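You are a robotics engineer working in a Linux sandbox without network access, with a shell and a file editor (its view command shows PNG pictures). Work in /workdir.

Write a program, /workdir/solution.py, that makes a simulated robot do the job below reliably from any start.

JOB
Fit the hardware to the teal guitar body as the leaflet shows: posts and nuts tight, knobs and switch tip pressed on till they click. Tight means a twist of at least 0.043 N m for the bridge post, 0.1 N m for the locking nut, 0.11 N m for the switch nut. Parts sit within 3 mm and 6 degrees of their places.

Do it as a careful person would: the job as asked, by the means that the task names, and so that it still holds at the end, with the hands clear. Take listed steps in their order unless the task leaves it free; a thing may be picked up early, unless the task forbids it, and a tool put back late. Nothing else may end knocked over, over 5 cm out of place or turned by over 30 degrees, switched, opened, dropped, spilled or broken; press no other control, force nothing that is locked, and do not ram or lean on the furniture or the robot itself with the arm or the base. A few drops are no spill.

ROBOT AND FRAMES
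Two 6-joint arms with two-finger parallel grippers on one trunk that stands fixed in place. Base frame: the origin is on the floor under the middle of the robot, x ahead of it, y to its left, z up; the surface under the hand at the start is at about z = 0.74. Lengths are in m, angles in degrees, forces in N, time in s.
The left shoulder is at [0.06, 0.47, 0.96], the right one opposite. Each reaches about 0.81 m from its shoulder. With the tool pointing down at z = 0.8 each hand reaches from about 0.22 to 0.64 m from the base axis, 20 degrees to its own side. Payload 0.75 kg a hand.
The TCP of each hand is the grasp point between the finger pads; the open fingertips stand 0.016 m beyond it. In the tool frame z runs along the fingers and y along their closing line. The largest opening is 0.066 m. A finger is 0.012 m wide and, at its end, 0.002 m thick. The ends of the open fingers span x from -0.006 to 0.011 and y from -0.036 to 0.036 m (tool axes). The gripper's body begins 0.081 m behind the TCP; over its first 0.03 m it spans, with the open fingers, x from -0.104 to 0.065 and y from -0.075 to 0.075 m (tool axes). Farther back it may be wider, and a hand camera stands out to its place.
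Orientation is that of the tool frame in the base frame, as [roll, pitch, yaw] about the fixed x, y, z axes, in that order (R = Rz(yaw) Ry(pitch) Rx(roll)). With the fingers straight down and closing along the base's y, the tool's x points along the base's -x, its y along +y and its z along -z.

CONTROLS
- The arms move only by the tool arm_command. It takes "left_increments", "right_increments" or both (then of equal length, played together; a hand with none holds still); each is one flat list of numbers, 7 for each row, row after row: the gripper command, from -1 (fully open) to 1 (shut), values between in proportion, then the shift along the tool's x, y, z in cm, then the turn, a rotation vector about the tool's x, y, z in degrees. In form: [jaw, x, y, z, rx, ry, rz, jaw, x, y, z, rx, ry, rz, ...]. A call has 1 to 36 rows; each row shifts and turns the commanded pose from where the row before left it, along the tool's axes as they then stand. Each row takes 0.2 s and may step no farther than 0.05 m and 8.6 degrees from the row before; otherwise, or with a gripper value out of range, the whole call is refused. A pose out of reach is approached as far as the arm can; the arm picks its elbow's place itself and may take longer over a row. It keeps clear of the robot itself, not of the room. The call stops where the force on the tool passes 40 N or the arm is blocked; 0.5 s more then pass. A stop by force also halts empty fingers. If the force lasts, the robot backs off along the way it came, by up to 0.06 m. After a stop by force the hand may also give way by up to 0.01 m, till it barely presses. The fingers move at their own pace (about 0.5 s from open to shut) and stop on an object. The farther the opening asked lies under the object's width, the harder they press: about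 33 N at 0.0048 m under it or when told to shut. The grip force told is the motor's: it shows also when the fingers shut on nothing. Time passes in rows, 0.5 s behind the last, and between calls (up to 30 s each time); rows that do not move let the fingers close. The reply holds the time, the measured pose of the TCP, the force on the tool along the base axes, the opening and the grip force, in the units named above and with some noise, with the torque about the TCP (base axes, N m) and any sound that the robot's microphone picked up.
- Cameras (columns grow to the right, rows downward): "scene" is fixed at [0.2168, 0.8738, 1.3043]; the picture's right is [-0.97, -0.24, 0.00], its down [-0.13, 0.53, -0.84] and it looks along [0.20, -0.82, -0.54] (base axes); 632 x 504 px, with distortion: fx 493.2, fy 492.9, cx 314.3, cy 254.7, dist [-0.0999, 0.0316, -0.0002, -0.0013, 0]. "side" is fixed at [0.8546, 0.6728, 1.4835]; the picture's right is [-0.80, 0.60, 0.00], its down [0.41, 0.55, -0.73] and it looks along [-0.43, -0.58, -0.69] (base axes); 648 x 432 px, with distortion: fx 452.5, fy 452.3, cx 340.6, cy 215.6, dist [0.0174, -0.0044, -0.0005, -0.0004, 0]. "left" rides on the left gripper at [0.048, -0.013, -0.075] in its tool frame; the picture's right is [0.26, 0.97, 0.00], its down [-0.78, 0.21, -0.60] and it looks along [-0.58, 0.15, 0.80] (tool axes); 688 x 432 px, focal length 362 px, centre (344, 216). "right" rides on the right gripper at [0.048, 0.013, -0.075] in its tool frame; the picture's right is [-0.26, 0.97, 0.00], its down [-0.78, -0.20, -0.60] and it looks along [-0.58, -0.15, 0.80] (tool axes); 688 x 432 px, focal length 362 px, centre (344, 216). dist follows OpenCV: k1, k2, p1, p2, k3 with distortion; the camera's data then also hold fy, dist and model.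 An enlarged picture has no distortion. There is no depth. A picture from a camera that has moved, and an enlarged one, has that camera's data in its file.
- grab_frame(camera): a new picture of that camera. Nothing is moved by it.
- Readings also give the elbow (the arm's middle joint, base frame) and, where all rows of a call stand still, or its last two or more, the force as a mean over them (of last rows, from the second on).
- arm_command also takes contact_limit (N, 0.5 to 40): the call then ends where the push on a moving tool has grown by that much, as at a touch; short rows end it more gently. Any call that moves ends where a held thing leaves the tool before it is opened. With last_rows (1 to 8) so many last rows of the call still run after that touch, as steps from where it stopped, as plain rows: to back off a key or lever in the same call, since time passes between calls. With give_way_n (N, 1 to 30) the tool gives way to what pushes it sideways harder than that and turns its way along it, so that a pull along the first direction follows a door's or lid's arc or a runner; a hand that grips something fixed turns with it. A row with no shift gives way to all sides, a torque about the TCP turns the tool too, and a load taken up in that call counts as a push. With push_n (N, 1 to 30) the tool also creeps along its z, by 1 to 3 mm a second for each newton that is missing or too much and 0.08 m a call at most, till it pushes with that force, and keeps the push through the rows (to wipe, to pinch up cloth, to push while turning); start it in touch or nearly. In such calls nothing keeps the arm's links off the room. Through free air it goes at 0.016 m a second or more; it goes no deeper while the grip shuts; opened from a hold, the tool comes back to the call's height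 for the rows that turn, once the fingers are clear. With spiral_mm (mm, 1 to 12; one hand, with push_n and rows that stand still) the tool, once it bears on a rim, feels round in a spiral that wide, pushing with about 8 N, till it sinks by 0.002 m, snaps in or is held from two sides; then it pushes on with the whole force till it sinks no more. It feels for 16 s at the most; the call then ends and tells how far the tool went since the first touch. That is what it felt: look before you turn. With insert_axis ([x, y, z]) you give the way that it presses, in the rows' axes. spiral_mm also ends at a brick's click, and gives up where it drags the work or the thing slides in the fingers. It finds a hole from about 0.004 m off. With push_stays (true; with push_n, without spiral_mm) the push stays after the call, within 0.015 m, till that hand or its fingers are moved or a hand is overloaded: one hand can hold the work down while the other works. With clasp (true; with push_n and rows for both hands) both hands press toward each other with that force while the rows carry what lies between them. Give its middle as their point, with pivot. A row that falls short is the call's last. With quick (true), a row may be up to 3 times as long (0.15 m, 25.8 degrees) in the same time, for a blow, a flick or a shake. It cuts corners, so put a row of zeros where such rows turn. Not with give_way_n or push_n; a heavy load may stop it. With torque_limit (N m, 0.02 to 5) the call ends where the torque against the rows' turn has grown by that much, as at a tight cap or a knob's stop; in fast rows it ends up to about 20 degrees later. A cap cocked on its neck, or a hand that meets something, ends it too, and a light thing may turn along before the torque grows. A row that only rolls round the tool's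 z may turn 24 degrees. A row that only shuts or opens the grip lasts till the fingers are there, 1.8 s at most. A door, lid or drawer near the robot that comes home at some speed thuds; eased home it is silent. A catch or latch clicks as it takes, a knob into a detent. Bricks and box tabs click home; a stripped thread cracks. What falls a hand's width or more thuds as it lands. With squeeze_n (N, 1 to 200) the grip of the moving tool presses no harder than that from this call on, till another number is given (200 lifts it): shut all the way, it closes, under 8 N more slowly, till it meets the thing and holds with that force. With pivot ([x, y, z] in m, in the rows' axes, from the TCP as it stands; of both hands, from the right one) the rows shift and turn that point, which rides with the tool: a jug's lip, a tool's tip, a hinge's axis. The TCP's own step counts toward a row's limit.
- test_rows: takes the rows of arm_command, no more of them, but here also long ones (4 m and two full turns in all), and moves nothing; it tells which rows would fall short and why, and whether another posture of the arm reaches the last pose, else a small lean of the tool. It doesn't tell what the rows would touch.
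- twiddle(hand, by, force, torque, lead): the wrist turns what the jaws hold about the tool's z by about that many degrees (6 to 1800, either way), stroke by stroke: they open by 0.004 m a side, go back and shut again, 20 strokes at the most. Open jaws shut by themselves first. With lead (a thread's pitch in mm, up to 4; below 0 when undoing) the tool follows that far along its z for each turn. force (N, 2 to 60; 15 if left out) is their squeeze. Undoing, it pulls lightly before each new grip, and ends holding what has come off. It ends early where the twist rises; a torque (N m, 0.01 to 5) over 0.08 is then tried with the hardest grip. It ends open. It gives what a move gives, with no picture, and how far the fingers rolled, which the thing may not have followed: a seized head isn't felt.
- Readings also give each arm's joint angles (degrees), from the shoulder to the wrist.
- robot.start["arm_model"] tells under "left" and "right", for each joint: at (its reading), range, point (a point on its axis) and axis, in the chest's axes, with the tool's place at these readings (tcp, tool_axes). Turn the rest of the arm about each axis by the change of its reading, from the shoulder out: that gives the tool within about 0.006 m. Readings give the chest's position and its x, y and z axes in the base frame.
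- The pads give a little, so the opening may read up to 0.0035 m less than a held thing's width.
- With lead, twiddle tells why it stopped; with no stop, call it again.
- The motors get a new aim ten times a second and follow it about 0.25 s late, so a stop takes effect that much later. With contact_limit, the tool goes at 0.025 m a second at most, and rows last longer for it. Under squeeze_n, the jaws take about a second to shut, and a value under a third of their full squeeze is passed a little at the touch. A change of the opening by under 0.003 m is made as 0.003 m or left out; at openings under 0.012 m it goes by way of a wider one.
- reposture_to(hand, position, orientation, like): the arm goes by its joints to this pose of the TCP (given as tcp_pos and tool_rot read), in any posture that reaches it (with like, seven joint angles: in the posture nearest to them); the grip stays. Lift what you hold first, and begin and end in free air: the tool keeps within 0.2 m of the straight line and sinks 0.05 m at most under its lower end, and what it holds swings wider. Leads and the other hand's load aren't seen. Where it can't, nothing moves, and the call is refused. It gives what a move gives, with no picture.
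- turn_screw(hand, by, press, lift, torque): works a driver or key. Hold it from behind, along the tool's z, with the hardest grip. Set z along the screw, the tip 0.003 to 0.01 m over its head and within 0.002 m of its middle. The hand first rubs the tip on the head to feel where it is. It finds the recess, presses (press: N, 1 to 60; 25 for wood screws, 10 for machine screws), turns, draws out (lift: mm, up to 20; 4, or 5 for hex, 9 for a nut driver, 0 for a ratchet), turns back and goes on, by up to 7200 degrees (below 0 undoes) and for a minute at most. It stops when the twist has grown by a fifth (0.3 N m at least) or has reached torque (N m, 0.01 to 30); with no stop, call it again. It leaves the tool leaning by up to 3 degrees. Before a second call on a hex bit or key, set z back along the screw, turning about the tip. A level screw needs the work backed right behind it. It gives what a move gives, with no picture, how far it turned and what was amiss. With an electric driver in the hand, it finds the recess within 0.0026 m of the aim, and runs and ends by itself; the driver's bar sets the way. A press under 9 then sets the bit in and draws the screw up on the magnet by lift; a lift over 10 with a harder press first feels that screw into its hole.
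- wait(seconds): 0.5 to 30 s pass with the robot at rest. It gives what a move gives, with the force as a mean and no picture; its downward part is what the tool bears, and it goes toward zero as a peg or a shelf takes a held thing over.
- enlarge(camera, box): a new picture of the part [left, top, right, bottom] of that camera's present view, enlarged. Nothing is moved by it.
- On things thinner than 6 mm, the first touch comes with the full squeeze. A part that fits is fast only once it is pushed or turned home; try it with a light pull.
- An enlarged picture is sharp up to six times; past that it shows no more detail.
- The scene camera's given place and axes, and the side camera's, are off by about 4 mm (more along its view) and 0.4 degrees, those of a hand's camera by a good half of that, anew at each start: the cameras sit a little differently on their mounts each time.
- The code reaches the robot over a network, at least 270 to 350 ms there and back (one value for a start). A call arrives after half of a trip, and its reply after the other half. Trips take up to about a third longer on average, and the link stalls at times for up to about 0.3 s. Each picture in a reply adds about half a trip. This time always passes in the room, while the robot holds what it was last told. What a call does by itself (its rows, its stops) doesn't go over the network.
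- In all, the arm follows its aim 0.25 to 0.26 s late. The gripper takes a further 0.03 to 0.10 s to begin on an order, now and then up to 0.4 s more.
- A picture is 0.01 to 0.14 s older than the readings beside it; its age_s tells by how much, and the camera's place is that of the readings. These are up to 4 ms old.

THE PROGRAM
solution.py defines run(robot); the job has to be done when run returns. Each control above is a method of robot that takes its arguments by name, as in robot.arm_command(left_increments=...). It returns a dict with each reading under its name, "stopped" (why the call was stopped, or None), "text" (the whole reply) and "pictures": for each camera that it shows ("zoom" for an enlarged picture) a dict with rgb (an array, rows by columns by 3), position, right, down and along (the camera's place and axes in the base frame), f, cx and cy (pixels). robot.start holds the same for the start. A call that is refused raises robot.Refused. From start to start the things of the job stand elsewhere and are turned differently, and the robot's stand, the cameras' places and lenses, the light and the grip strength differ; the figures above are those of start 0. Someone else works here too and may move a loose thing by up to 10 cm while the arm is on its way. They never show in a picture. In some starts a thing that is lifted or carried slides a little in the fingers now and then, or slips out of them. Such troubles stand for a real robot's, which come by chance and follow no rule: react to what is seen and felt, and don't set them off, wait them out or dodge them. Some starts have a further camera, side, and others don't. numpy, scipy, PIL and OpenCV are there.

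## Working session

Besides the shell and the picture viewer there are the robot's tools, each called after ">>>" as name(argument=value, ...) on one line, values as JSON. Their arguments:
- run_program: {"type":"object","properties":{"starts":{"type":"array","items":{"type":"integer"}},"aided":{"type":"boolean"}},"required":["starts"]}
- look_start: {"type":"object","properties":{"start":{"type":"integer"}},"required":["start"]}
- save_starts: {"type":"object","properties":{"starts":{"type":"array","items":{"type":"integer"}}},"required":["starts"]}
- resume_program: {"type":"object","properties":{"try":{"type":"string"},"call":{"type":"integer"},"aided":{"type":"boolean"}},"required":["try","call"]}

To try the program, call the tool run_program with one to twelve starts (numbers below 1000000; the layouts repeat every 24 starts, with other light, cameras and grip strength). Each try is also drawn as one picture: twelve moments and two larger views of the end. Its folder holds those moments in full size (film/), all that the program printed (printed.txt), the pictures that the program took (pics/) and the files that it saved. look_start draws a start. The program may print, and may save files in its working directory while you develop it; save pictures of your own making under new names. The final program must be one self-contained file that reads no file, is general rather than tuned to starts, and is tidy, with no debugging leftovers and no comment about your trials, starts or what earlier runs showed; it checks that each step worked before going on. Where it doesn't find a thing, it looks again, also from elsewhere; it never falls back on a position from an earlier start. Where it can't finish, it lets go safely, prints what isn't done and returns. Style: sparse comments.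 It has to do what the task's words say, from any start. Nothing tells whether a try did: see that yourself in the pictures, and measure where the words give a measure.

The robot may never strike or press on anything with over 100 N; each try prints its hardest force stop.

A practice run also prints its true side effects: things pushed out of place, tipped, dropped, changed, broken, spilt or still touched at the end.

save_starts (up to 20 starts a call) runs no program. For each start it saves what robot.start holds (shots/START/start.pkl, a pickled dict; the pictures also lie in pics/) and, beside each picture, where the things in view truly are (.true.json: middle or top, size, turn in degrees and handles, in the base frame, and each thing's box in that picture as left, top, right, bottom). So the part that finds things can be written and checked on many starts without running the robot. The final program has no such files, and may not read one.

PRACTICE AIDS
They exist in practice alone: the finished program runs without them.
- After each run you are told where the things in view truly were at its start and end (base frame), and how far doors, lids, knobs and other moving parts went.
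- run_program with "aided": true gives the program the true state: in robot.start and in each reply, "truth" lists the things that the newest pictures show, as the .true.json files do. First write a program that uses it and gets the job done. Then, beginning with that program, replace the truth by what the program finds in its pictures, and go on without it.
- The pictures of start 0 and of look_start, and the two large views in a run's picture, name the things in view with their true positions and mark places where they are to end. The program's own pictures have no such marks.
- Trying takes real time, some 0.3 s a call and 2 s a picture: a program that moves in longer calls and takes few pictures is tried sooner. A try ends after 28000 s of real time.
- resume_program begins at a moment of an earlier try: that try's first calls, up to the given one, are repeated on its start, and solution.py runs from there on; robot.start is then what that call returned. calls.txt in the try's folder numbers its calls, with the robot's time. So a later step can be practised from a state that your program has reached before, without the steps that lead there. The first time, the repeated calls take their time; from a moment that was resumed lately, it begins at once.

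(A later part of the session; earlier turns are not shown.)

```bash
cd /workdir; cat src/p7_find.py src/p8_plan.py
```

```text
# ---------------------------------------------------------------- finding the parts

def unexplained(world, chart, on_body):
    """Cells of the bench, or of the body, where nothing is known to lie."""
    outline = world.body @ (BODY_OUTLINE * MM)
    free = chart.inside(outline, -4 * MM) if on_body else ~chart.inside(outline, 0.004)
    for part in world.parts:
        if part.pose is not None:
            free &= ~chart.inside(footprint(part.kind.shape, part.pose), 4 * MM)
    free[:chart.index((world.front - 0.015, 0))[0]] = False
    return free


def find_flat(world, kind, pictures, z):
    """The best match for a flat part that lies at height z."""
    shape = kind.shape
    chart = Chart(z + shape.curves[0][0][2] * MM, 2 * MM, (0.2, -0.8), (0.88, 0.6)).gather(pictures)
    chart.tensor *= unexplained(world, chart, z > world.table + 0.03)[..., None]
    found = [(None, 0.)]
    for pose in chart.seek(Drawn(shape.curves[0]), z, 8, kind.turns):
        views = best_views(pictures, pose.p, 5)
        for shift in (0, -4 * MM, 4 * MM):
            ways = level_freedom(0.004, 0.0004, 3)
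            found.append(fit(views, shape, pose + pose.R[:, 0] * shift, ways, (2, 1.4, 1, 0.7, 0.5), 1.5 * MM)[:2])
        if max(match for _, match in found) > 0.5:
            break
    return max(found, key=lambda f: f[1])


def specks(world, pictures, on_body):
    """Places where something small may lie, the clearest first."""
    chart = Chart(world.body.p[2] + 6 * MM if on_body else world.mat.p[2] + 2 * MM, 1.5 * MM).gather(pictures)
    a, b, c = cv2.split(cv2.GaussianBlur(chart.tensor, (0, 0), 3.3))
    tall = cv2.dilate(cv2.morphologyEx(np.uint8(world.hull > world.table + 0.03), cv2.MORPH_OPEN, disc(5)), disc(3))
    free = unexplained(world, chart, on_body)
    if not on_body:
        free &= (cv2.resize(tall, chart.shape[::-1]) == 0) & ~chart.inside(world.body @ (BODY_OUTLINE * MM), 0.018)
    known = [pose @ (np.array(at) * MM) for pose, things in ((world.mat, MAT_SOLIDS), (world.body, FIXTURES)) for _, at in things]
    found = [chart.point(at) for at in peaks((a + c) / 2 - np.hypot((a - c) / 2, b), 6, 0.1) if free[at]]
    found = [X for X in found if min(norm((X - there)[:2]) for there in known) > 5 * MM]
    return [np.r_[X[:2], world.support(X) + 6 * MM] for X in found]


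def lying(shape, tilt, yaw):
    """The pose of a turned shape with its middle over the origin and its lowest point on the origin's level."""
    R = about(2, rad(yaw)) @ about(1, rad(tilt))
    middle = R @ UP * shape.height / 2
    return Pose((-middle[0], -middle[1], -(shape.corners @ R[2]).min()), R)


def any_way(shift, angle):
    return freedom(*[('shift', way, shift) for way in np.eye(3)], *[('turn', way, angle) for way in np.eye(3)])


def guesses(world, kind, pictures, X, reach):
    """The best poses near X for a small part, by the edges that it would explain, the best first."""
    shape, low = kind.shape, min(world.support(X + 0.022 * heading(a)) for a in range(0, 360, 30))
    high = max(world.support(X + 0.012 * heading(a)) for a in range(0, 360, 30))
    uneven = 0 < high - low < 0.015
    levels = np.linspace(low, high, 6) if uneven else np.unique([low, world.support(X), high])
    steps = np.arange(-reach, reach, 0.6 * MM)
    grid = np.stack(np.meshgrid(X[0] + steps, X[1] + steps, levels), -1).reshape(-1, 3)
    views = []
    for picture in pictures:
        small = picture.shrunk(0.6 * MM / picture.grain(X))
        shifts = np.round(small.project(grid) - small.project(X)).astype(int)
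        r = min(abs(shifts).max(), 48)
        views.append((small, r, tuple(np.clip(shifts + r, 0, 2 * r).T[::-1])))
    found = []
    for tilt in sorted({*kind.rests, *(range(0, 181, 15) if uneven else ())}):
        for yaw in np.linspace(0, 360, 1 + int(22 * np.sin(rad(tilt))), endpoint=False):
            pose, total = lying(shape, tilt, yaw), 0
            for small, r, cells in views:
                _, uv, n = outline_in(small, shape, pose + X, 1.5 * MM)
                total = total + scores(small, uv, n, r)[cells] - 0.25 * len(uv)
            found.append((total.max(), pose + grid[total.argmax()]))
    return sorted(found, key=lambda f: -f[0])


def identify(world, kinds, pictures, X, reach=0.015):
    """For each kind its best pose near X, with the length of the edges that this explains and their match."""
    found = []
    for kind in kinds:
        for _, pose in guesses(world, kind, pictures, X, reach)[:3]:
            middle = pose @ (UP * kind.shape.height / 2)
            pose, match, _ = fit(pictures, kind.shape, pose, any_way(2 * MM, 10), (0.9, 0.6, 0.4, 0.3), MM, middle)
            length = np.mean([p.sees(outline_in(p, kind.shape, pose, MM)[0]).sum() for p in pictures])
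            found.append(((match - 0.4) * length, match, kind, pose))
    return sorted(found, key=lambda f: -f[0])


def missing(world, kind=None):
    held = [arm.held for arm in world.bot.arms]
    return [p for p in world.parts if p.pose is None and p not in held and kind in (None, p.kind)]


def examine(world, spots):
    """Takes a close look at these places and assigns the small parts that show there."""
    kinds = list(dict.fromkeys(part.kind for part in missing(world) if part.kind.round))
    found = [f for X, pictures in zip(spots, close_ups(world, spots, 0.027)) if pictures for f in identify(world, kinds, pictures, X)]
    for length, _, kind, pose in sorted(found, key=lambda f: -f[0]):
        middle = pose @ (UP * kind.shape.height / 2)
        if length > 4 and missing(world, kind) and not taken(world, middle, 0.):
            part = min(missing(world, kind), key=lambda part: 1 if part.last is None else norm(part.middle(part.last) - middle))
            part.pose = pose + UP * max(world.table - (pose @ kind.shape.corners)[:, 2].min(), 0)
            world.clear_away(kind.shape, pose)
    world.build(world.body, world.mat)


def taken(world, X, margin):
    return any(norm(part.middle() - X) < part.kind.shape.radius + margin for part in world.parts if part.pose is not None and part.kind.round)


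def hunt(world, pictures, near=None):
    """Seeks all missing parts in wide pictures."""
    for part in missing(world):
        for z in () if part.kind.round else np.array([14 * MM] * (part.kind is GUARDS) + [0, BODY_DEPTH]) + world.table:
            pose, match = find_flat(world, part.kind, pictures, z)
            if match > 0.4:
                part.pose = pose
                world.clear_away(part.kind.shape, pose)
                if abs(z - world.table - 14 * MM) < MM:
                    world.stand = pose
                break
    world.build(world.body, world.mat)
    small = lambda: sum(part.kind.round for part in missing(world))
    spots = specks(world, pictures, False) + specks(world, pictures, True) if small() else []
    if near is None:
        spots.sort(key=lambda X: not -0.13 < (world.mat.inv @ X)[1] < 0.2 or X[2] > world.table + 0.03)
    else:
        spots = [X for X in spots if norm(X - near) < 0.2]
        spots.sort(key=lambda X: norm(X - near) > 0.12)
    for _ in range(5):
        spots, batch = [X for X in spots if not taken(world, X, 8 * MM)], []
        for X in spots:
            if len(batch) < small() + 2 and all(norm(X - other) > 0.02 for other in batch):
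                batch.append(X)
        if not batch or not small():
            break
        examine(world, batch)
        spots = [X for X in spots if min(norm(X - other) for other in batch) > 0.008]


def confirm(world, part):
    """Looks from three sides whether a part still lies about as it last did."""
    shape, middle = part.kind.shape, part.middle(part.last)
    pictures = close_ups(world, [middle], shape.radius + 0.014)[0]
    pose, match, _ = fit(pictures, shape, part.last, any_way(2 * MM, 4), (2, 1.4, 1, 0.7, 0.5, 0.3), MM, middle)
    if max(match, outline_match(pictures, part.kind, pose)) > 0.45:
        part.pose = pose


def outline_match(pictures, kind, pose):
    return 0. if kind.round else fit(pictures, Drawn(kind.shape.curves[0]), pose, level_freedom(0.2 * MM), (0.3,))[1] - 0.05


def search(world, part):
    """Finds a lost part: where it was last seen, round there, then all over the bench."""
    bot, part.just_seen = world.bot, True
    if part.last is not None:
        X = part.middle(part.last)
        if X[2] < world.support(X) + 0.035:
            confirm(world, part)
        X[2] = world.support(X) + 6 * MM
        if part.pose is None and part.kind.round:
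            examine(world, [X])
        if part.pose is None:
            arm, around = bot.nearer(X), [X + 0.08 * heading(a) for a in range(0, 360, 60)] + [X]
            hunt(world, [arm.look() for _ in visit(arm, around, 0.02, 4, (0.22, 0.3), world.obstacles(), stops=8)], X)
    if part.pose is None:
        for arm in bot.arms:
            travel(arm, PARK, world.obstacles())
        hunt(world, sweep(bot.left) + sweep(bot.right))
    require(part.pose is not None, 'the %s is nowhere to be seen' % part.kind.name)


def follow_body(world, arm):
    """Finds the body anew, as it may have been pushed; what lies on it goes along."""
    old = world.body
    targets = old @ (np.array(STUDS + POTS[::3] + GUARD_PINS + SWITCHES) * MM)
    pictures = [arm.look() for _ in visit(arm, targets, 0.04, 2, (0.22, 0.3), world.obstacles(), stops=4)]
    new = Chart(old.p[2], 4 * MM, old.p[:2] - 0.38, old.p[:2] + 0.38).gather(pictures).seek(BODY, old.p[2], 1)[0]
    new, match, _ = fit(pictures, BODY, new, level_freedom(0.005, 0, 2), (4, 3, 2, 1.4, 1, 0.7, 0.5), 1.5 * MM)
    world.body_checked = True
    if match > 0.3 and norm(new @ old.inv @ targets - targets, axis=1).max() > 3 * MM:
        for part in world.parts:
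            if part.pose is not None and world.support(part.middle()) > world.table + 0.03:
                part.pose = new @ old.inv @ part.pose
        world.build(new, world.mat)


def take_bearings(world, prior):
    """Calibrates both arms finely on close-ups of the fixtures."""
    marks = [(0, shape, at) for shape, at in FIXTURES] + [(1, shape, at) for shape, at in MAT_MARKS]
    poses, pictures, sightings = (world.body, world.mat), [], []
    targets = [poses[thing] @ (np.array(at) * MM + UP * 5 * MM) for thing, _, at in marks]
    halves = [0.045 if shape is CAVITY else 0.024 for _, shape, _ in marks]
    for arm in world.bot.arms:
        for chosen in visit(arm, targets, halves, 3, (0.12, 0.19), world.obstacles(), 3, 10):
            for k in chosen:
                (thing, shape, at), picture = marks[k], arm.look(targets[k], halves[k])
                seen = sighting(picture, shape, at, poses[thing])
                if seen:
                    picture.rgb, picture.levels = None, {}
                    pictures.append(picture)
                    sightings.append((thing, *seen))
    require(len(sightings) > 20, 'the fixtures of the body do not show')
    poses, miss = calibrate_finely(world.bot.arms, pictures, sightings, poses, prior)
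    require(miss < MM, 'the cameras do not agree')
    world.build(*poses)


def survey(bot):
    for arm in bot.arms:
        arm.reset()
        arm.move([PARK])
    pictures = sweep(bot.left) + sweep(bot.right)
    prior, top = calibrate_roughly(bot.arms, pictures), BENCH + BODY_DEPTH
    things = [(shape, Chart(z, cell).gather(pictures).seek(shape, z, 1)[0]) for shape, z, cell in ((BODY, top, 4 * MM), (MAT, BENCH + MAT_DEPTH, 3 * MM))]
    world = World(bot, *calibrate_on(bot.arms, pictures, things, top, prior, (5, 4, 3, 2, 1.5, 1, 0.7, 0.5)), pictures)
    take_bearings(world, prior)
    counts = {GUARDS: 1, RINGS: 2, PICKUPS: 2, TAILPIECES: 1, BRIDGES: 1, POSTS: 2, SPACERS: 2, NUTS: 2, KNOBS: 4, TIPS: 1}
    world.parts = [Part(kind) for kind, count in counts.items() for _ in range(count)]
    world.parts += [Part(kind, world.mat @ Pose(np.array(at) * MM)) for kind, (_, at) in zip((WASHERS, SWITCH_NUTS), MAT_MARKS[2:])]
    hunt(world, [picture.arm.place_picture(picture) for picture in pictures])
    return world


# ---------------------------------------------------------------- parts and holds

SPIN = 15
PITCH = MM
LEANS = np.arange(-180, 180, 7.5)


def pad_margin(X):
    """How far points in the tool's frame lie inside the outline of the finger pads."""
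    depth = PAD[2] - X[..., 2]
    return np.minimum(depth, np.minimum(X[..., 0] + 1.8 * MM + 0.355 * depth, 8.3 * MM + 0.19 * depth - X[..., 0]))


class Holds:
    """Poses of the hand on a part, each with the width between the fingers and a cost; slack eases the limits on their use."""

    def __init__(self, *groups, slack=0):
        hands, widths, costs = zip(*groups)
        self.hands = Pose(np.vstack([h.p for h in hands]), np.vstack([h.R for h in hands]))
        self.widths, self.costs = np.hstack(widths), np.hstack(costs)
        self.slack = np.broadcast_to(slack, self.costs.shape)


def holds_on(rim, band, yaws=(0,), along=(0,), skews=(0,), rolls=(0,), depths=(-2, -0.5, 0.8, 2, 3.2, 4.6, 6.5), floor=-99, extra=0.):
    """Groups of holds on a wall, given by its rim and a band of heights in mm; a number for the rim is a round part's diameter."""
    low, high = np.array(band) * MM
    if np.ndim(rim):
        (rim, tangents), leans, acrosses, breadth = resample(rim * MM, 2 * MM), LEANS[abs(LEANS) < 50], (3.3,), 9
        normals = np.cross(tangents, UP)
    else:
        normals, leans, acrosses, breadth = np.array([(0, 1., 0), (0, -1, 0)]), LEANS, (0.5, 3.3, 6), 1
        rim = normals * rim / 2 * MM
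    wall, normals = np.vstack([level(rim, z) for z in np.linspace(low, high, 7)]), np.tile(normals, (7, 1))
    lean, roll, across, depth = np.array(list(itertools.product(leans, rolls, acrosses, depths)), float).T
    for yaw, skew, x in itertools.product(yaws, skews, along):
        R = hand_axes(yaw + skew, lean, roll)
        hands = Pose(heading(yaw) * x * MM + UP * (low + high) / 2 - apply(R, np.c_[across * MM, 0 * lean, PAD[2] - depth * MM]), R)
        X, facing = (wall - hands.p[:, None]) @ R, R[:, :, 1] @ normals.T
        inside = [np.where(side * facing > 0.5, pad_margin(X), -1) for side in (1, -1)]
        right, left = (np.where(i > 0, side * X[..., 1], -1).max(1) for i, side in zip(inside, (1, -1)))
        hands, width = hands + R[:, :, 1] * (right - left)[:, None] / 2, right + left
        margin = np.minimum(inside[0].max(1), inside[1].max(1))
        cover = np.clip(np.array(inside) / MM, 0, 1).sum((0, 2)) / (14 * breadth) * min((high - low) / (6 * MM), 1.5)
        cost = np.clip(1 - margin / (4 * MM), 0, 1) + 0.4 * np.clip(1 - cover, 0, 1) + abs(across - 3.3) / 25 + depth / 100
        cost += abs(x) / 60 + abs(skew) / 25 + abs(roll) / 12 + extra
        tips = (hands @ PAD)[:, 2] - abs(R[:, 2, 0]) * 5 * MM - abs(R[:, 2, 1]) * (width / 2 + 3 * MM)
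        good = (margin > 1.4 * MM) & (width < WIDE - 5.5 * MM) & (tips > floor * MM)
        yield hands[good], width[good], cost[good]


class Kind:
    """A kind of part, held across its width by a band of its height, both in mm."""

    def __init__(self, name, shape, width, band, squeeze=30, rests=(0,), turns=2, reversible=False, along=(0,), others=()):
        self.name, self.shape, self.width, self.squeeze, self.rests, self.turns = name, shape, width * MM, squeeze, rests, turns
        self.round = isinstance(shape, Turned)
        self.spins = Pose(R=about(2, -rad(np.arange(0, 360, SPIN if self.round else 360 / turns))))
        self.sides = [Pose()] + [Pose(UP * shape.height, about(1, np.pi))] * reversible
        self.wall, self.others = (width if self.round else shape.curves[0], band, (0, 180) if turns == 1 else (0,), along), others
        self.holds = Holds(*holds_on(*self.wall))

    def awkward_holds(self):
        """Slanting holds and holds on other walls, for a flat part that lies crosswise at the edge of reach."""
        depths = np.arange(-4, 9, 1.)
        slanting = holds_on(*self.wall, np.arange(-48, 49, 8), (-18, -12, -6, 0, 6, 12, 18), depths, -13)
        return Holds(*slanting, *[group for other in self.others for group in holds_on(depths=depths, **other)])


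POSTS = Kind('bridge post', POST, 15.8, (8, 12), rests=(56, 90, 125))
SPACERS = Kind('spacer', SPACER, 14, (0, 8), 25, (0, 90), reversible=True)
NUTS = Kind('locking nut', NUT, 15.8, (0, 8.8), 40, (0, 90, 180))
KNOBS = Kind('knob', KNOB, 24.8, (0, 10.4), rests=(0, 90, 180))
TIPS = Kind('switch tip', TIP, 9.4, (0, 13), rests=(0, 90, 180))
WASHERS = Kind('switch washer', WASHER, 34, (0, 1.8), 12, reversible=True)
SWITCH_NUTS = Kind('switch nut', SWITCH_NUT, 19, (0, 6), 40, (0, 90), reversible=True)
TAILPIECES = Kind('tailpiece', TAILPIECE, 18, (0, 11), along=(-24, -12, 0, 12, 24),
                  others=[dict(rim=oblong(0, 0, 0, 58, 15, 2), band=(11, 15), yaws=(90,), skews=(-8, 0, 8), floor=11.2, extra=4)])
BRIDGES = Kind('bridge', BRIDGE, 13.7, (0, 9), along=(-20, -10, 0, 10, 20))
PICKUPS = Kind('pickup', PICKUP, 38, (14, 25), along=(-12, 0, 12))
RINGS = Kind('pickup ring', RING, 46, (0, 8), along=(-24, -12, 0, 12, 24),
             others=[dict(rim=oblong(39.9, 0, 0, 9.2, 46, 0.5), band=(0, 8), yaws=(90, 270), along=(-3,), skews=(-9, 0, 9))])
GUARDS = Kind('finger guard', GUARD, 43, (0, 3), 20, turns=1, along=(-24, -12, 0, 12, 24))


class Part:
    """pose is where it lies, if known; grip is its pose in the tool's frame, and pinch its point between the pads."""

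    def __init__(self, kind, pose=None):
        self.kind, self.pose, self.last, self.stopover = kind, pose, None, None
        self.grip, self.pinch, self.width, self.askew, self.across = None, None, kind.width, False, True
        self.fitted, self.just_seen, self.turned, self.moved = False, False, None, 0

    def middle(self, pose=None):
        return (pose or self.pose) @ (UP * self.kind.shape.height / 2)

    def lose(self):
        self.last, self.pose, self.turned = self.pose, None, None

    def hold(self):
        return Holds((self.grip.inv[None], self.width, 9), slack=4)


class Place:
    """Where a part goes, with marks of (shape, pose) to aim by.

    Above that, in mm, it meets its guide at entry, is free of it at clear, and has to be pressed or screwed from start."""

    def __init__(self, pose, entry=0., marks=(), finish=None, start=0., twist=0., clear=0., cost=0.):
        self.pose, self.marks, self.finish, self.twist, self.cost = pose, marks, finish, twist, cost
        self.entry, self.start, self.clear = entry * MM, start * MM, max(entry, clear) * MM


def squared(kind, pose):
    """The same pose of a round part, spun so that its y axis is level."""
    if not kind.round:
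        return pose
    return Pose(pose.p, about(2, rad(bearing(pose.axis))) @ about(1, rad(angle_between(pose.axis, UP))))


def stances(kind, pose):
    """All poses in which a part looks the same, in the order of a clockwise turn."""
    found = [squared(kind, pose @ side) @ kind.spins for side in kind.sides]
    return Pose(np.vstack([f[:].p for f in found]), np.vstack([f.R for f in found]))


def finger_gap(obstacles, heights, tools, opening, points=FINGERTIP):
    aside = tools.R[..., 1] * np.reshape(opening, (-1, 1)) / 2
    return np.minimum(*[obstacles.gap(heights, tools + side * aside, points * MM * (1, side, 1)) for side in (-1, 1)])


def rate(arm, obstacles, kind, pose, holds, drop=0.3 * MM):
    """For each stance of a part and each hold, a cost that is endless where it can't be done, and the joint angles.

    The fingertips may keep the hand up by drop."""
    tools = stances(kind, pose)[:, None] @ holds.hands
    q, lean, slant = arm.solve(tools), angle_between(tools.axis, -UP), deg(np.arcsin(np.clip(abs(tools.R[..., 2, 1]), 0, 1)))
    room, cost, slack, drop = arm.room(q), np.full(lean.shape, np.inf), holds.slack, np.broadcast_to(drop, holds.costs.shape)
    able = np.min([room - 3, deg(q[..., 2]) - 32, 54 - lean, 32 - slant, 100 - deg(abs(q[..., 3]))], 0) > -slack
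    for i in np.array_split(np.argwhere(able), 1 + able.sum() // 500) if able.any() else ():
        i = tuple(i.T)
        tips = np.minimum(*[finger_gap(obstacles, obstacles.close, tools[i], holds.widths[i[1]] + more) for more in (0, 5 * MM)])
        free = tips > -drop[i[1]]
        if not free.any():
            continue
        i, tips = tuple(k[free] for k in i), tips[free]
        opening = holds.widths[i[1]] + 5 * MM
        hand = np.minimum(obstacles.gap(obstacles.wide, tools[i], HAND), finger_gap(obstacles, obstacles.wide, tools[i], opening, FINGER[8:]))
        hand += slack[i[1]] / 2 * MM - np.minimum(tips, 0)
        snug = finger_gap(obstacles, obstacles.near, tools[i], opening + 2 * MM) < 0.5 * MM
        cost[i] = np.where(hand > 3 * MM, 0.4 * snug + np.clip(1 - tips / (2 * MM), 0, 2) ** 2 + 0.5 * np.clip(1 - hand / 0.012, 0, 1), np.inf)
    strain = np.clip(1.25 - room / 12, 0, 1) + 2.5 * np.clip(1 - (deg(q[..., 2]) - 32) / 25, 0, 1) ** 2 + np.clip(1 - deg(q[..., 4]) / 35, 0, 1)
    return cost + 0.5 * strain + 0.4 * (lean / 50) ** 2 + slant / 60 + 0.03 * q[..., 5] ** 2, q


def arcs(cost, q):
    """How many degrees a held round part can be turned clockwise from each stance."""
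    cost, q = cost.reshape(-1, 360 // SPIN, cost.shape[-1]), q.reshape(-1, 360 // SPIN, *q.shape[1:])
    link = np.isfinite(cost + np.roll(cost, -1, 1)) & (abs(q - np.roll(q, -1, 1)).max(-1) < rad(35))
    return SPIN * np.cumprod([np.roll(link, -k, 1) for k in range(20)], 0).sum(0).reshape(-1, cost.shape[-1])


def rate_place(arm, obstacles, kind, place, holds):
    """Like rate, with the cost of what has to be done at the place."""
    pose = place.pose + UP * (place.start if place.finish == 'screw' else 0.6 * MM)
    drop = (0.3 if place.finish else 2) + holds.slack * (0.3 if place.entry else 2)
    cost, q = rate(arm, obstacles, kind, pose, holds, drop * MM)
    lean = angle_between((stances(kind, place.pose)[:, None] @ holds.hands).axis, -UP)
    if place.finish == 'screw':
        arc = arcs(cost, q)
        cost = np.where(arc >= 75, 0.3 * cost + 100 / np.maximum(arc, 1), np.inf)
    return cost + (lean / (33 if place.finish else 60)) ** 2 * (place.entry > 0) + place.cost


def free_spots(world, obstacles, shape, pose, spare):
    """Points of the bench and the body with flat room for a shape in this attitude."""
    chart = Chart(0, 4 * MM)
    outline = np.round(footprint(shape, Pose(R=pose.R) + pose.p * (1, 1, 0))[:, ::-1] / chart.cell).astype(np.int32) + 25
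    room = cv2.dilate(cv2.fillConvexPoly(np.zeros((51, 51), np.uint8), outline, 1), disc(spare / chart.cell))
    high, low = cv2.dilate(obstacles.near[::4, ::4], room), cv2.erode(world.floor[::4, ::4], room)
    cells = np.argwhere((high - low < MM) & (low > world.table - MM))
    return np.c_[chart.point(cells)[:, :2], low[tuple(cells.T)]]


def stagings(world, obstacles, part, X, tilts, rng):
    """Places where a part can be set down to be taken anew: within easy reach near X, and between the arms."""
    kind, places = part.kind, []
    for tilt in tilts:
        ways = [(yaw, 0.024) for yaw in range(0, 360, 45)] if tilt else [(0, spare) for spare in (0.016, 0.01, 0.004)]
        for yaw, spare in ways if kind.round else [(yaw, 0.008) for yaw in np.arange(0, 360 / kind.turns, 22.5)]:
            pose = lying(kind.shape, tilt, yaw) if kind.round else Pose(R=about(2, rad(yaw)))
            spots = free_spots(world, obstacles, kind.shape, pose, spare)
            far = np.array([norm((spots - arm.shoulder)[:, :2], axis=1) for arm in world.bot.arms])
            luck = 0.03 * norm(spots[:, :2] - rng.uniform((0.3, -0.3), (0.6, 0.3)), axis=1) / 0.1
            for badness in (abs(far.min(0) - 0.43) + 0.5 * norm(spots - X, axis=1), far.max(0)) if len(spots) else ():
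                places.append(Place(pose + spots[(badness + luck).argmin()], cost=0.3 * bool(tilt) + 0.001 / spare))
    return places


def cheapest_way(world, part, here, seat, holds, first, rng):
    """For each arm and hold, at the cost first, the cheapest next place and the cost of all the way from there to the seat."""
    kind, obstacles = part.kind, world.obstacles(part)
    sockets = [Place(pose + UP * 2 * MM, 8, [(SOCKET, pose)]) for pose in (world.mat @ Pose(np.array(at) * MM) for at in SOCKETS)
               if kind is POSTS and all(p is part or p.pose is None or norm((p.middle() - pose.p)[:2]) > 0.02 for p in world.parts)]
    places, puts = [], []
    for hops, tilts in enumerate((None, [t for t in kind.rests if t < 60], [t for t in kind.rests if t == 90])):
        more = stagings(world, obstacles, part, here.p, tilts, rng) + sockets * (hops == 1) if hops else [seat]
        places += more
        puts += [[rate_place(arm, obstacles, kind, place, holds).min(0) for arm in world.bot.arms] for place in more]
        values = np.r_[0, np.full(len(places) - 1, np.inf)]
        for _ in range(3):
            onward = (np.array(puts) + values[:, None, None]).min(0)
            values[1:] = 1 + (np.array(puts)[1:] + holds.costs + onward).min((1, 2), initial=np.inf)
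        totals = np.array(puts) + values[:, None, None] + first
        if totals.min() < 2.2 + 2.3 * hops:
            break
    return np.array(places)[totals.argmin(0)], totals.min(0)


def plan_take(world, part, seat, rng, daring):
    """The best way to take a part up: an arm, the part's stance, the hand's pose on it and the width there."""
    kind, obstacles, arms = part.kind, world.obstacles(part), world.bot.arms
    for awkward in (False,) if kind.round else (False, True):
        holds = kind.awkward_holds() if awkward else kind.holds
        takes = np.array([rate(arm, obstacles, kind, part.pose, holds, MM)[0][:len(kind.spins.R)] for arm in arms])
        totals = takes.min(1) + holds.costs + daring * rng.random(len(holds.costs))
        places = np.full(totals.shape, seat)
        if not awkward and np.isfinite(totals).any():
            places, totals = cheapest_way(world, part, part.pose, seat, holds, totals, rng)
        if np.isfinite(totals).any():
            a, g = np.unravel_index(totals.argmin(), totals.shape)
            part.stopover = None if places[a, g] is seat else places[a, g]
            return arms[a], stances(kind, part.pose)[takes[a, :, g].argmin()], holds.hands[g], holds.widths[g]


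def plan_place(world, arm, seat, rng):
    """Where the held part is to go next."""
    part, usual = arm.held, arm.held.kind.holds
    if np.isfinite(rate_place(arm, world.obstacles(), part.kind, part.stopover or seat, part.hold())).any():
        return part.stopover or seat
    holds = Holds(*[(h.hands, h.widths, h.costs) for h in (part.hold(), usual)], slack=np.r_[part.hold().slack, usual.slack])
    first = np.where(np.outer([other is arm for other in world.bot.arms], np.arange(len(holds.costs)) == 0), 0, np.inf)
    places, totals = cheapest_way(world, part, arm.tool() @ part.grip, seat, holds, first, rng)
    if np.isfinite(totals).any():
        return places.flat[totals.argmin()]
```

```bash
cd /workdir; cat src/p9_skills.py
```

```text
# ---------------------------------------------------------------- taking up

def descent(tool):
    """Straight down, but along the fingers' faces."""
    return unit(tool.R[:, 1] * tool.R[2, 1] - UP)


def lowest_fingertip(tool, opening):
    return min((tool @ corners)[:, 2].min() for corners in both_fingers(blade(0), opening))


def clearance(part, tool):
    """How far the hand has to back off to have its fingertips above a part."""
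    return max((part.pose @ part.kind.shape.corners)[:, 2].max() - lowest_fingertip(tool, part.width), 0) + 2 * MM


def roomy_opening(obstacles, width, tools):
    """The widest opening that the fingers have room for in all these poses, with a margin."""
    snug = min(finger_gap(obstacles, obstacles.close, tools, width).min() - 0.3 * MM, 0.5 * MM)
    for gap in (7 * MM, 5.5 * MM, 4 * MM):
        if finger_gap(obstacles, obstacles.near, tools, width + 2 * gap).min() > snug:
            return min(width + 2 * gap, WIDE)
    return width + 5.5 * MM


def home(arm, point, goal, way, gate, tolerance, beyond=1.):
    """Brings a point of the tool along way to goal or so far beyond, having it on line by the time that it is gate short of it."""
    for step in range(16):
        miss = goal - arm.tool() @ point
        left, aside = miss @ way, miss - way * (miss @ way)
        slack = max(1, step / 5)
        lined_up = norm(aside) < tolerance * slack or gate > 0 and left < gate - 2.5 * MM
        if -beyond < left < 0.7 * MM * slack and lined_up:
            return
        ahead = min(left, left / 2 + 2 * MM, 7 * MM) if lined_up else min(left - gate, (left - gate) / 2 + 1.5 * MM, 7 * MM)
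        arm.nudge(point, aside + way * ahead, way, give=1.5 * MM / slack ** 2)
        if arm.strain() @ way > 2.5 * MM and -beyond < (goal - arm.tool() @ point) @ way < 2 * MM:
            return
        if arm.strain() @ way > 6 * MM:
            require(arm.force @ way > -4, 'something is in the way')
            arm.reset()
    raise Trouble('the hand did not get there')


def set_yaw(arm, pose, tolerance):
    line(arm, pose)
    for _ in range(3):
        if abs(rotvec(pose.R @ arm.tool().R.T)[2]) > rad(tolerance):
            line(arm, pose)


def spot(arm, part, reach=0.008):
    """Looks for a part where it should lie; gives its pose and the match."""
    shape, found = part.kind.shape, []
    picture = arm.look(part.middle(), shape.radius + 0.012)
    for model in [shape] + ([] if part.kind.round else [Drawn(shape.curves[0])]):
        for pose in (part.pose, slide(picture, model, part.pose, reach, max(0.45 * MM, shape.radius / 70))[1]):
            pose, match, _ = fit([picture], model, pose, level_freedom(4 * MM, 0.3 * MM, 6), (1, 0.7, 0.5, 0.3, 0.2), pivot=part.middle(pose))
            found.append((pose, match - 0.15 * (model is not shape) - 10 * norm(pose.p - part.pose.p)))
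    return max(found, key=lambda f: f[1])


def holding(arm, part):
    return min(part.width, part.kind.width) - 5 * MM < arm.opening < part.width + 3 * MM


def centred(part, grip, share=1., slip=0.):
    """A part's pose in the tool's frame once the fingers have centred it and by that share squared it up, after a slip along its length."""
    y, k = np.array([0, 1., 0]), abs(grip.R[1, :2]).argmax()
    if part.kind.round:
        pinch, facing = part.middle(grip), unit(y - grip.axis * grip.axis[1])
    else:
        pinch, facing = part.pinch + (slip, 0, 0), grip.R[:, k] * np.sign(grip.R[1, k])
        if part.across:
            rim = resample(part.kind.shape.curves[0] * MM, MM)[0]
            walls = rim[np.argsort(abs(rim[:, 0] - pinch[0]))[:12], 1]
            pinch[1] += share * ((walls.max() + walls.min()) / 2 - pinch[1])
            facing = grip.R[:, 1] * np.sign(grip.R[1, 1])
        grip += grip.R[:, 0] * -slip
        pinch = grip @ pinch
    swing = np.cross(facing, y)
    return grip.turned(turn(share * unit(swing) * np.arcsin(min(norm(swing), 1))), pinch) + -y * pinch[1]


def check_load(arm):
    """Measures how the part sits between the fingers."""
    part, shape = arm.held, arm.held.kind.shape
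    require(holding(arm, part), 'the %s is not in the hand' % part.kind.name)
    picture = arm.look(part.middle(arm.tool() @ part.grip), shape.radius + 0.008, at_load=True)
    (x, y, z), pivot, loose = picture.tool.R.T, picture.tool @ (PAD - UP * 3 * MM), 5 if part.askew else 1
    ways = freedom(('shift', x, 2 * MM), ('shift', y, 0.3 * MM * loose), ('shift', z, 1.5 * MM),
                   ('turn', x, 0.8 * loose), ('turn', y, 4), ('turn', z, 0.4 * loose))
    found = []

    def consider(pose, doubt):
        pose, match, _ = fit([picture], shape, pose, ways, (2, 1.4) * part.askew + (1, 0.7, 0.5, 0.3, 0.2), pivot=pivot)
        found.append((pose, match - doubt))
        found.sort(key=lambda f: -f[1])

    for share in (0, 0.35, 0.7, 1) if part.askew else (1,):
        consider(picture.tool @ centred(part, part.grip, share), 0)
    for swing, slip in itertools.product((0, -12, 12, -25, 25, -45, 45), (0,) if part.kind.round else (0, -0.016, 0.016, -0.03, 0.03)):
        if found[0][1] < (0.45 if slip else 0.55):
            pose = (picture.tool @ centred(part, part.grip, 1, slip)).turned(turn(y * rad(swing)), pivot)
            moved, ray = slide(picture, shape, pose, 0.008)[1].p - pose.p, unit(pose.p - picture.pose.p)
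            consider(pose + (moved - y * (moved @ y) - ray * (moved @ ray)), abs(swing) / 400 + abs(slip) + 0.03)
    pose = found[0][0]
    for slip in () if part.kind.round else np.array([-10, -6.5, -3, 3, 6.5, 10]) * MM:
        consider(pose + pose.R[:, 0] * slip, 0.02 + 3 * abs(slip))
    pose, match = found[0]
    part.grip = picture.tool.inv @ pose if match > 0.33 else centred(part, part.grip)
    part.pinch = part.grip.inv @ (PAD - UP * 3 * MM)
    return match


def pick(world, part, arm, stance, hand, width):
    part.pose, part.width, part.pinch = stance, width, hand @ PAD
    part.askew, part.across = bool(part.kind is GUARDS or abs(hand.R[:2, 1]).max() < 0.999), abs(hand.R[1, 1]) > 0.4
    goal = stance @ hand
    way, gate, obstacles = descent(goal), clearance(part, goal), world.obstacles(part)
    approach(arm, goal + way * -(gate + 0.02), world.obstacles(), roomy_opening(obstacles, width, goal[None]))
    pose, match = spot(arm, part)
    if match > 0.33 and norm(part.middle(pose) - part.middle()) < 5 * MM:
        part.pose, goal = pose, pose @ hand
    elif not part.just_seen:
        part.lose()
        raise Trouble('the %s is not where it was' % part.kind.name)
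    part.just_seen = False
    try:
        set_yaw(arm, goal + way * -(gate + 6 * MM), 3)
        gaps = [finger_gap(o, o.close, goal[None], opening)[0] for o, opening in ((obstacles, width), (world.obstacles(), width + 6 * MM))]
        shallow, flush = gate < 5.5 * MM, min(gaps) < 1.2 * MM
        home(arm, PAD, goal @ PAD + way * MM * (shallow and not flush), way, gate, 1.2 * MM, 1.6 * MM)
        if shallow and flush:
            bear(arm, PAD, goal.R, 2)
        arm.grip(0., squeeze_n=part.kind.squeeze)
        require(holding(arm, part), 'the fingers missed the %s' % part.kind.name)
        arm.held, part.grip = part, centred(part, arm.tool().inv @ part.pose, not part.askew)
        part.width = arm.opening + MM if part.askew and not part.kind.round else width
    finally:
        part.lose()
    line(arm, arm.tool() + UP * 0.03, 0)
    check_load(arm)


# ---------------------------------------------------------------- setting down

def let_go(arm, obstacles):
    if norm(arm.strain()) > 2 * MM:
        arm.relax()
    part, tool = arm.held, arm.tool()
    arm.grip(roomy_opening(obstacles, part.width, tool[None]))
    arm.held, part.pose = None, tool @ part.grip


def back_off(arm, part):
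    tool = arm.tool()
    line(arm, tool + descent(tool) * -(clearance(part, tool) + 0.018), 0, 4 * MM)


def aim_by(world, arm, place, goal):
    """Goes to where the place's marks show past the load; gives by how much they stand off where they were thought to be."""
    obstacles = world.obstacles()
    X = np.vstack([(pose @ shape.edges(UP, 2 * MM)[0])[::2] for shape, pose in place.marks] or [place.pose.p])
    steps = np.arange(-60, 61, 10) * MM
    shifts = np.array(list(itertools.product(steps, steps, place.clear + np.array([12, 22, 35, 55]) * MM)))
    shifts = shifts[arm.room(arm.solve(goal + shifts)) > 2]
    require(len(shifts), 'the place is out of reach')
    poses = Pose(goal.p + shifts, np.tile(goal.R, (len(shifts), 1, 1)))
    shown = in_view(arm, poses, X, 2 * MM).mean(1) * bool(place.marks)
    cramped = np.clip(0.008 - obstacles.hand_gap(poses, arm.opening, arm.load()), 0, 1)
    approach(arm, poses[(norm(shifts, axis=1) + 20 * cramped - 0.15 * np.minimum(shown, 0.9)).argmin()], obstacles)
    offsets = []
    for shape, pose in place.marks:
        points = pose @ shape.edges(UP, MM)[0]
        picture = arm.look(points.mean(0), norm(points - points.mean(0), axis=1).max() + 0.008)
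        fits = [fit([picture], shape, start, level_freedom(3 * MM, 0.2 * MM)) for start in (pose, slide(picture, shape, pose, 3 * MM)[1])]
        found, match, shown = max(fits, key=lambda f: f[1] - 30 * norm(f[0].p - pose.p))
        if match > 0.45 and match * shown > 0.16 and norm(found.p - pose.p) < 3.5 * MM:
            offsets.append((found.p - pose.p) * (1, 1, 0))
    offset = np.mean(offsets or [np.zeros(3)], 0)
    if place.marks and not world.body_checked and (not offsets or norm(offset) > 2.8 * MM):
        follow_body(world, arm)
        raise Trouble('the place does not show where it should be')
    return offset


def sink(arm, point, goal, guided=0.):
    """Lowers a point of the tool toward goal till it meets something; from the height guided above goal on it follows its guide."""
    for step in range(20):
        miss, load = goal - arm.tool() @ point, -arm.strain()[2]
        if miss[2] > -0.4 * MM or load > MM * (1 if arm.force[2] > 5 else 2):
            break
        down = min(-miss[2] + 0.3 * MM, 2.5 * MM if step < 2 or load > MM else 5 * MM)
        arm.nudge(point, miss * (1, 1, 0) * (load < MM and -miss[2] > guided) - UP * down, -UP, 0)


def bear(arm, point, R, force):
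    """Pushes straight down with a point of the tool, giving way to the sides and keeping the tool's axes at R."""
    pose = Pose(arm.tool() @ point - R @ point - UP * MM * np.sign(force), R)
    require(not arm.move([arm.reach(pose)], push=force)['stopped'], 'the hand was stopped')


def settle(arm, point, goal, R):
    """Lets the load find its way down a guide under a light push; returns how far above goal it stays."""
    miss, idle = arm.tool() @ point - goal, 0
    while miss[2] > 0.8 * MM and norm(miss[:2]) < 4 * MM and idle < 2:
        bear(arm, point, R, 2 + 2.5 * idle)
        before, miss = miss, arm.tool() @ point - goal
        idle = idle + 1 if before[2] - miss[2] < 0.6 * MM else 0
    return miss[2]


def stir(arm, point, goal):
    """Circles the hand about the wrist while its load bears on a rim; returns whether the load then dropped."""
    rest, start, wrist = arm.aim, arm.tool() @ point, arm.skeleton(arm.aim)[1]
    aim, centre, here = arm.forward(rest), np.zeros(3), start
    lever = aim @ point - wrist
    for half in range(8):
        angles = 180 * half + np.arange(30, 181, 30.)
        shifts = centre + heading(angles) * (2 + angles[:, None] / 200) * MM
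        poses = aim.turned(turn(np.cross(lever, shifts) / (lever @ lever) + np.outer(np.sin(rad(0.7 * angles)), UP * rad(1))), wrist)
        require(not arm.play(arm.inverse(poses + (aim @ point + shifts - poses @ point)))['stopped'], 'the hand was stopped')
        before, here = here, arm.tool() @ point
        centre += (goal - (before + here) / 2) * (0.7, 0.7, 0)
        if here[2] < start[2] - 1.3 * MM or norm((here - goal)[:2]) > 3 * MM:
            break
    arm.play([arm.inverse(aim + (here - start) * (1, 1, 0))] * 2)
    return (arm.tool() @ point)[2] < start[2] - MM


def put(world, arm, place, rng):
    """Sets the held part on its place, or on its guide as far as it slides; the fingers stay shut."""
    part, kind, obstacles = arm.held, arm.held.kind, world.obstacles()
    cost = rate_place(arm, obstacles, kind, place, part.hold())[:, 0]
    require(np.isfinite(cost.min()), 'the %s cannot be set down as it is held' % kind.name)
    stance, grip = stances(kind, place.pose)[cost.argmin()], part.grip
    for attempt in range(4):
        offset = aim_by(world, arm, place, stance @ part.grip.inv)
        check_load(arm)
        require(norm(part.middle(part.grip) - part.middle(grip)) < 3 * MM and angle_between(part.grip.axis, grip.axis) < 7,
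                'the %s has shifted in the fingers' % kind.name)
        goal = (stance + offset + heading(rng.uniform(0, 360)) * attempt * 0.3 * MM) @ part.grip.inv
        point = goal.inv @ (place.pose.p + (goal @ part.grip).p - stance.p)
        fingers = max(-finger_gap(obstacles, obstacles.close, goal[None], part.width)[0], 0)
        goal += UP * fingers * (not place.entry)
        bottom = goal @ point
        set_yaw(arm, goal + UP * (place.clear + 9 * MM), 3 if kind.round or not place.entry else 0.6)
        if place.clear > place.entry:
            home(arm, point, bottom + UP * (place.clear + 2 * MM), -UP, 0, 1.5 * MM)
        home(arm, point, bottom + UP * (place.entry + 1.5 * MM), -UP, 0, 0.55 * MM if place.entry else 2 * MM)
        world.body_checked = False
        if not place.entry:
            sink(arm, point, bottom - UP * MM)
            return offset
        low = place.start - 1.5 * MM if place.finish else fingers
        sink(arm, point, bottom + UP * low, place.entry - low - 2 * MM)
        left = settle(arm, point, bottom + UP * low, goal.R)
        for _ in range(2):
            if left > 2.5 * MM and place.finish != 'screw' and stir(arm, point, bottom):
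                left = settle(arm, point, bottom + UP * low, goal.R)
            else:
                break
        if left < (3.7 if place.finish == 'screw' else 2.5) * MM and norm((arm.tool() @ point - bottom)[:2]) < 3.5 * MM:
            return offset
        lift_off(arm, place)
    raise Trouble('the %s does not go onto its place' % kind.name)


def lift_off(arm, place):
    """Draws the held part straight up off its guide."""
    arm.relax()
    lowest = (arm.tool() @ arm.load()[0])[:, 2].min()
    line(arm, arm.tool() + UP * max(place.pose.p[2] + place.clear + 0.012 - lowest, 5 * MM), 0, 4 * MM)


def lay_down(world, arm):
    """Lays the held part down just as it is held, on the nearest free spot."""
    part, obstacles, tool = arm.held, world.obstacles(), arm.tool()
    pose = tool @ part.grip
    lowest = min((tool @ arm.load()[0])[:, 2].min(), lowest_fingertip(tool, part.width + 8 * MM))
    shifts = free_spots(world, obstacles, part.kind.shape, Pose(R=pose.R), 0.016) - (*pose.p[:2], lowest - MM)
    tools = Pose(tool.p + shifts, np.tile(tool.R, (len(shifts), 1, 1)))
    badness = norm(shifts, axis=1) + (arm.room(arm.solve(tools)) < 8) + (obstacles.gap(obstacles.wide, tools, HAND) < 5 * MM)
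    goal = tools[badness.argmin()]
    approach(arm, goal + UP * 0.02, obstacles)
    sink(arm, PAD, goal @ PAD)
    let_go(arm, obstacles)
    back_off(arm, part)
    part.lose()


# ---------------------------------------------------------------- pressing and screwing

def press(arm, seat, clicks):
    """Pushes the held part down till more than so many clicks have been heard; returns whether they have."""
    point, R = arm.held.grip.p, arm.tool().R
    for force in np.arange(6, 27, 2.5):
        if arm.bot.clicks == clicks and (arm.tool() @ point)[2] > seat.pose.p[2] - 3 * MM:
            bear(arm, point, R, force)
    arm.relax()
    return arm.bot.clicks > clicks


def revolve(arm, tool, axis, angles, rise=0., push=0.):
    """Swings the hand through the pose tool turned clockwise by each angle round the upright through the point axis."""
    poses = tool.turned(about(2, -rad(angles)), axis) + np.outer(rise - PITCH * angles / 360, UP)
    require(not arm.move(arm.solve(poses), push=push)['stopped'], 'the hand was stopped')


def start_thread(world, arm, axis):
    """Turns the held part under a push; if the thread then holds it against a pull, returns the angle."""
    obstacles, qs = world.obstacles(), arm.solve(arm.tool().turned(about(2, -rad(np.arange(5, 300, 5))), axis))
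    gaps = finger_gap(obstacles, obstacles.close, arm.tool(qs), arm.held.width)
    arc = 5 * np.cumprod((arm.room(qs) > 1) & (gaps > -MM)).sum()
    revolve(arm, arm.tool(), axis, np.arange(0, arc + 1, 7.5), -0.5 * MM, 3)
    before = arm.tool()
    bear(arm, PAD, before.R, -3)
    caught = arm.tool().p[2] - before.p[2] < 2.2 * MM
    arm.relax()
    return arc if caught else None


def best_stroke(world, part, pose):
    """The arm, the hand's pose relative to the part's place and the angle for the longest sound stroke."""
    obstacles, kind, holds, found = world.obstacles(part), part.kind, part.kind.holds, []
    for arm in world.bot.arms:
        cost, q = rate(arm, obstacles, kind, pose, holds)
        cost, arc = cost[:360 // SPIN], arcs(cost, q)[:360 // SPIN]
        lean = angle_between(holds.hands.axis, -UP)
        badness = np.where(arc > 0, 250 / np.maximum(arc, 1) + holds.costs + 0.3 * cost + (lean / 40) ** 2, np.inf)
        spin, g = np.unravel_index(badness.argmin(), badness.shape)
        found.append((badness[spin, g], arm, (squared(kind, pose) @ kind.spins[spin] @ holds.hands[g]) + -pose.p, arc[spin, g]))
    badness, *stroke = min(found, key=lambda f: f[0])
    require(np.isfinite(badness), 'the %s cannot be turned' % kind.name)
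    return stroke


def screw(world, part, seat):
    """Turns a part down its thread, stroke by stroke, till the twist has again and again stood well over what is asked."""
    axis, due = np.r_[part.pose.p[:2], seat.pose.p[2]], 360 * seat.start / PITCH
    arm, hand, arc = best_stroke(world, part, Pose(axis))
    opening = roomy_opening(world.obstacles(part), part.width, (hand + axis).turned(about(2, -rad(np.arange(0, arc, 7.5))), axis) + UP * 4 * MM)
    way, gate = descent(hand), clearance(part, hand + part.pose.p)
    approach(arm, hand + (part.pose.p - way * (gate + 0.015)), world.obstacles(), opening)
    idle, peaks, misses = [0.06], 0, 0
    while True:
        part.pose = Pose(axis + UP * max(seat.start - PITCH * part.turned / 360, 0))
        home(arm, PAD, hand @ PAD + part.pose.p, way, gate, 1.3 * MM, 1.3 * MM)
        arm.grip(0., squeeze_n=part.kind.squeeze)
        tool, done, gate = arm.tool(), 0, 0
        core = tool.inv @ part.middle()
        while done < arc and peaks < 3 and holding(arm, part) and norm((arm.tool() @ core - axis)[:2]) < 4.5 * MM:
            piece = min(arc - done, 100, max(20, due - 220 - part.turned))
            revolve(arm, tool, axis, done + np.linspace(0, piece, 2 + int(piece / 8))[1:])
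            done, part.turned = done + piece, part.turned + piece
            if part.turned < due - 200:
                idle.append(arm.torque[2])
            else:
                peaks += holding(arm, part) and arm.torque[2] > max(np.median(idle), 0.05) + max(0.8 * seat.twist, 0.07)
        arm.grip(opening)
        misses = 0 if done else misses + 1
        if peaks >= 3 or misses > 2 or part.turned > due + 3 * 360:
            break
        revolve(arm, hand + part.pose.p, axis, np.r_[done, np.arange(done, 0, -7.5), 0], 4 * MM)
    back_off(arm, part)
    part.pose = Pose(axis)
    if misses > 2 or not shows_at(arm, part):
        part.lose()
    require(peaks >= 3, 'the %s does not get tight' % part.kind.name)
    part.fitted = True


def shows_at(arm, part):
    """Whether a part shows in the pose that it should have; takes the pose that it shows in."""
    pose, match = spot(arm, part, 0.005)
    if match > 0.36:
        part.pose = pose
    return match > 0.36
```

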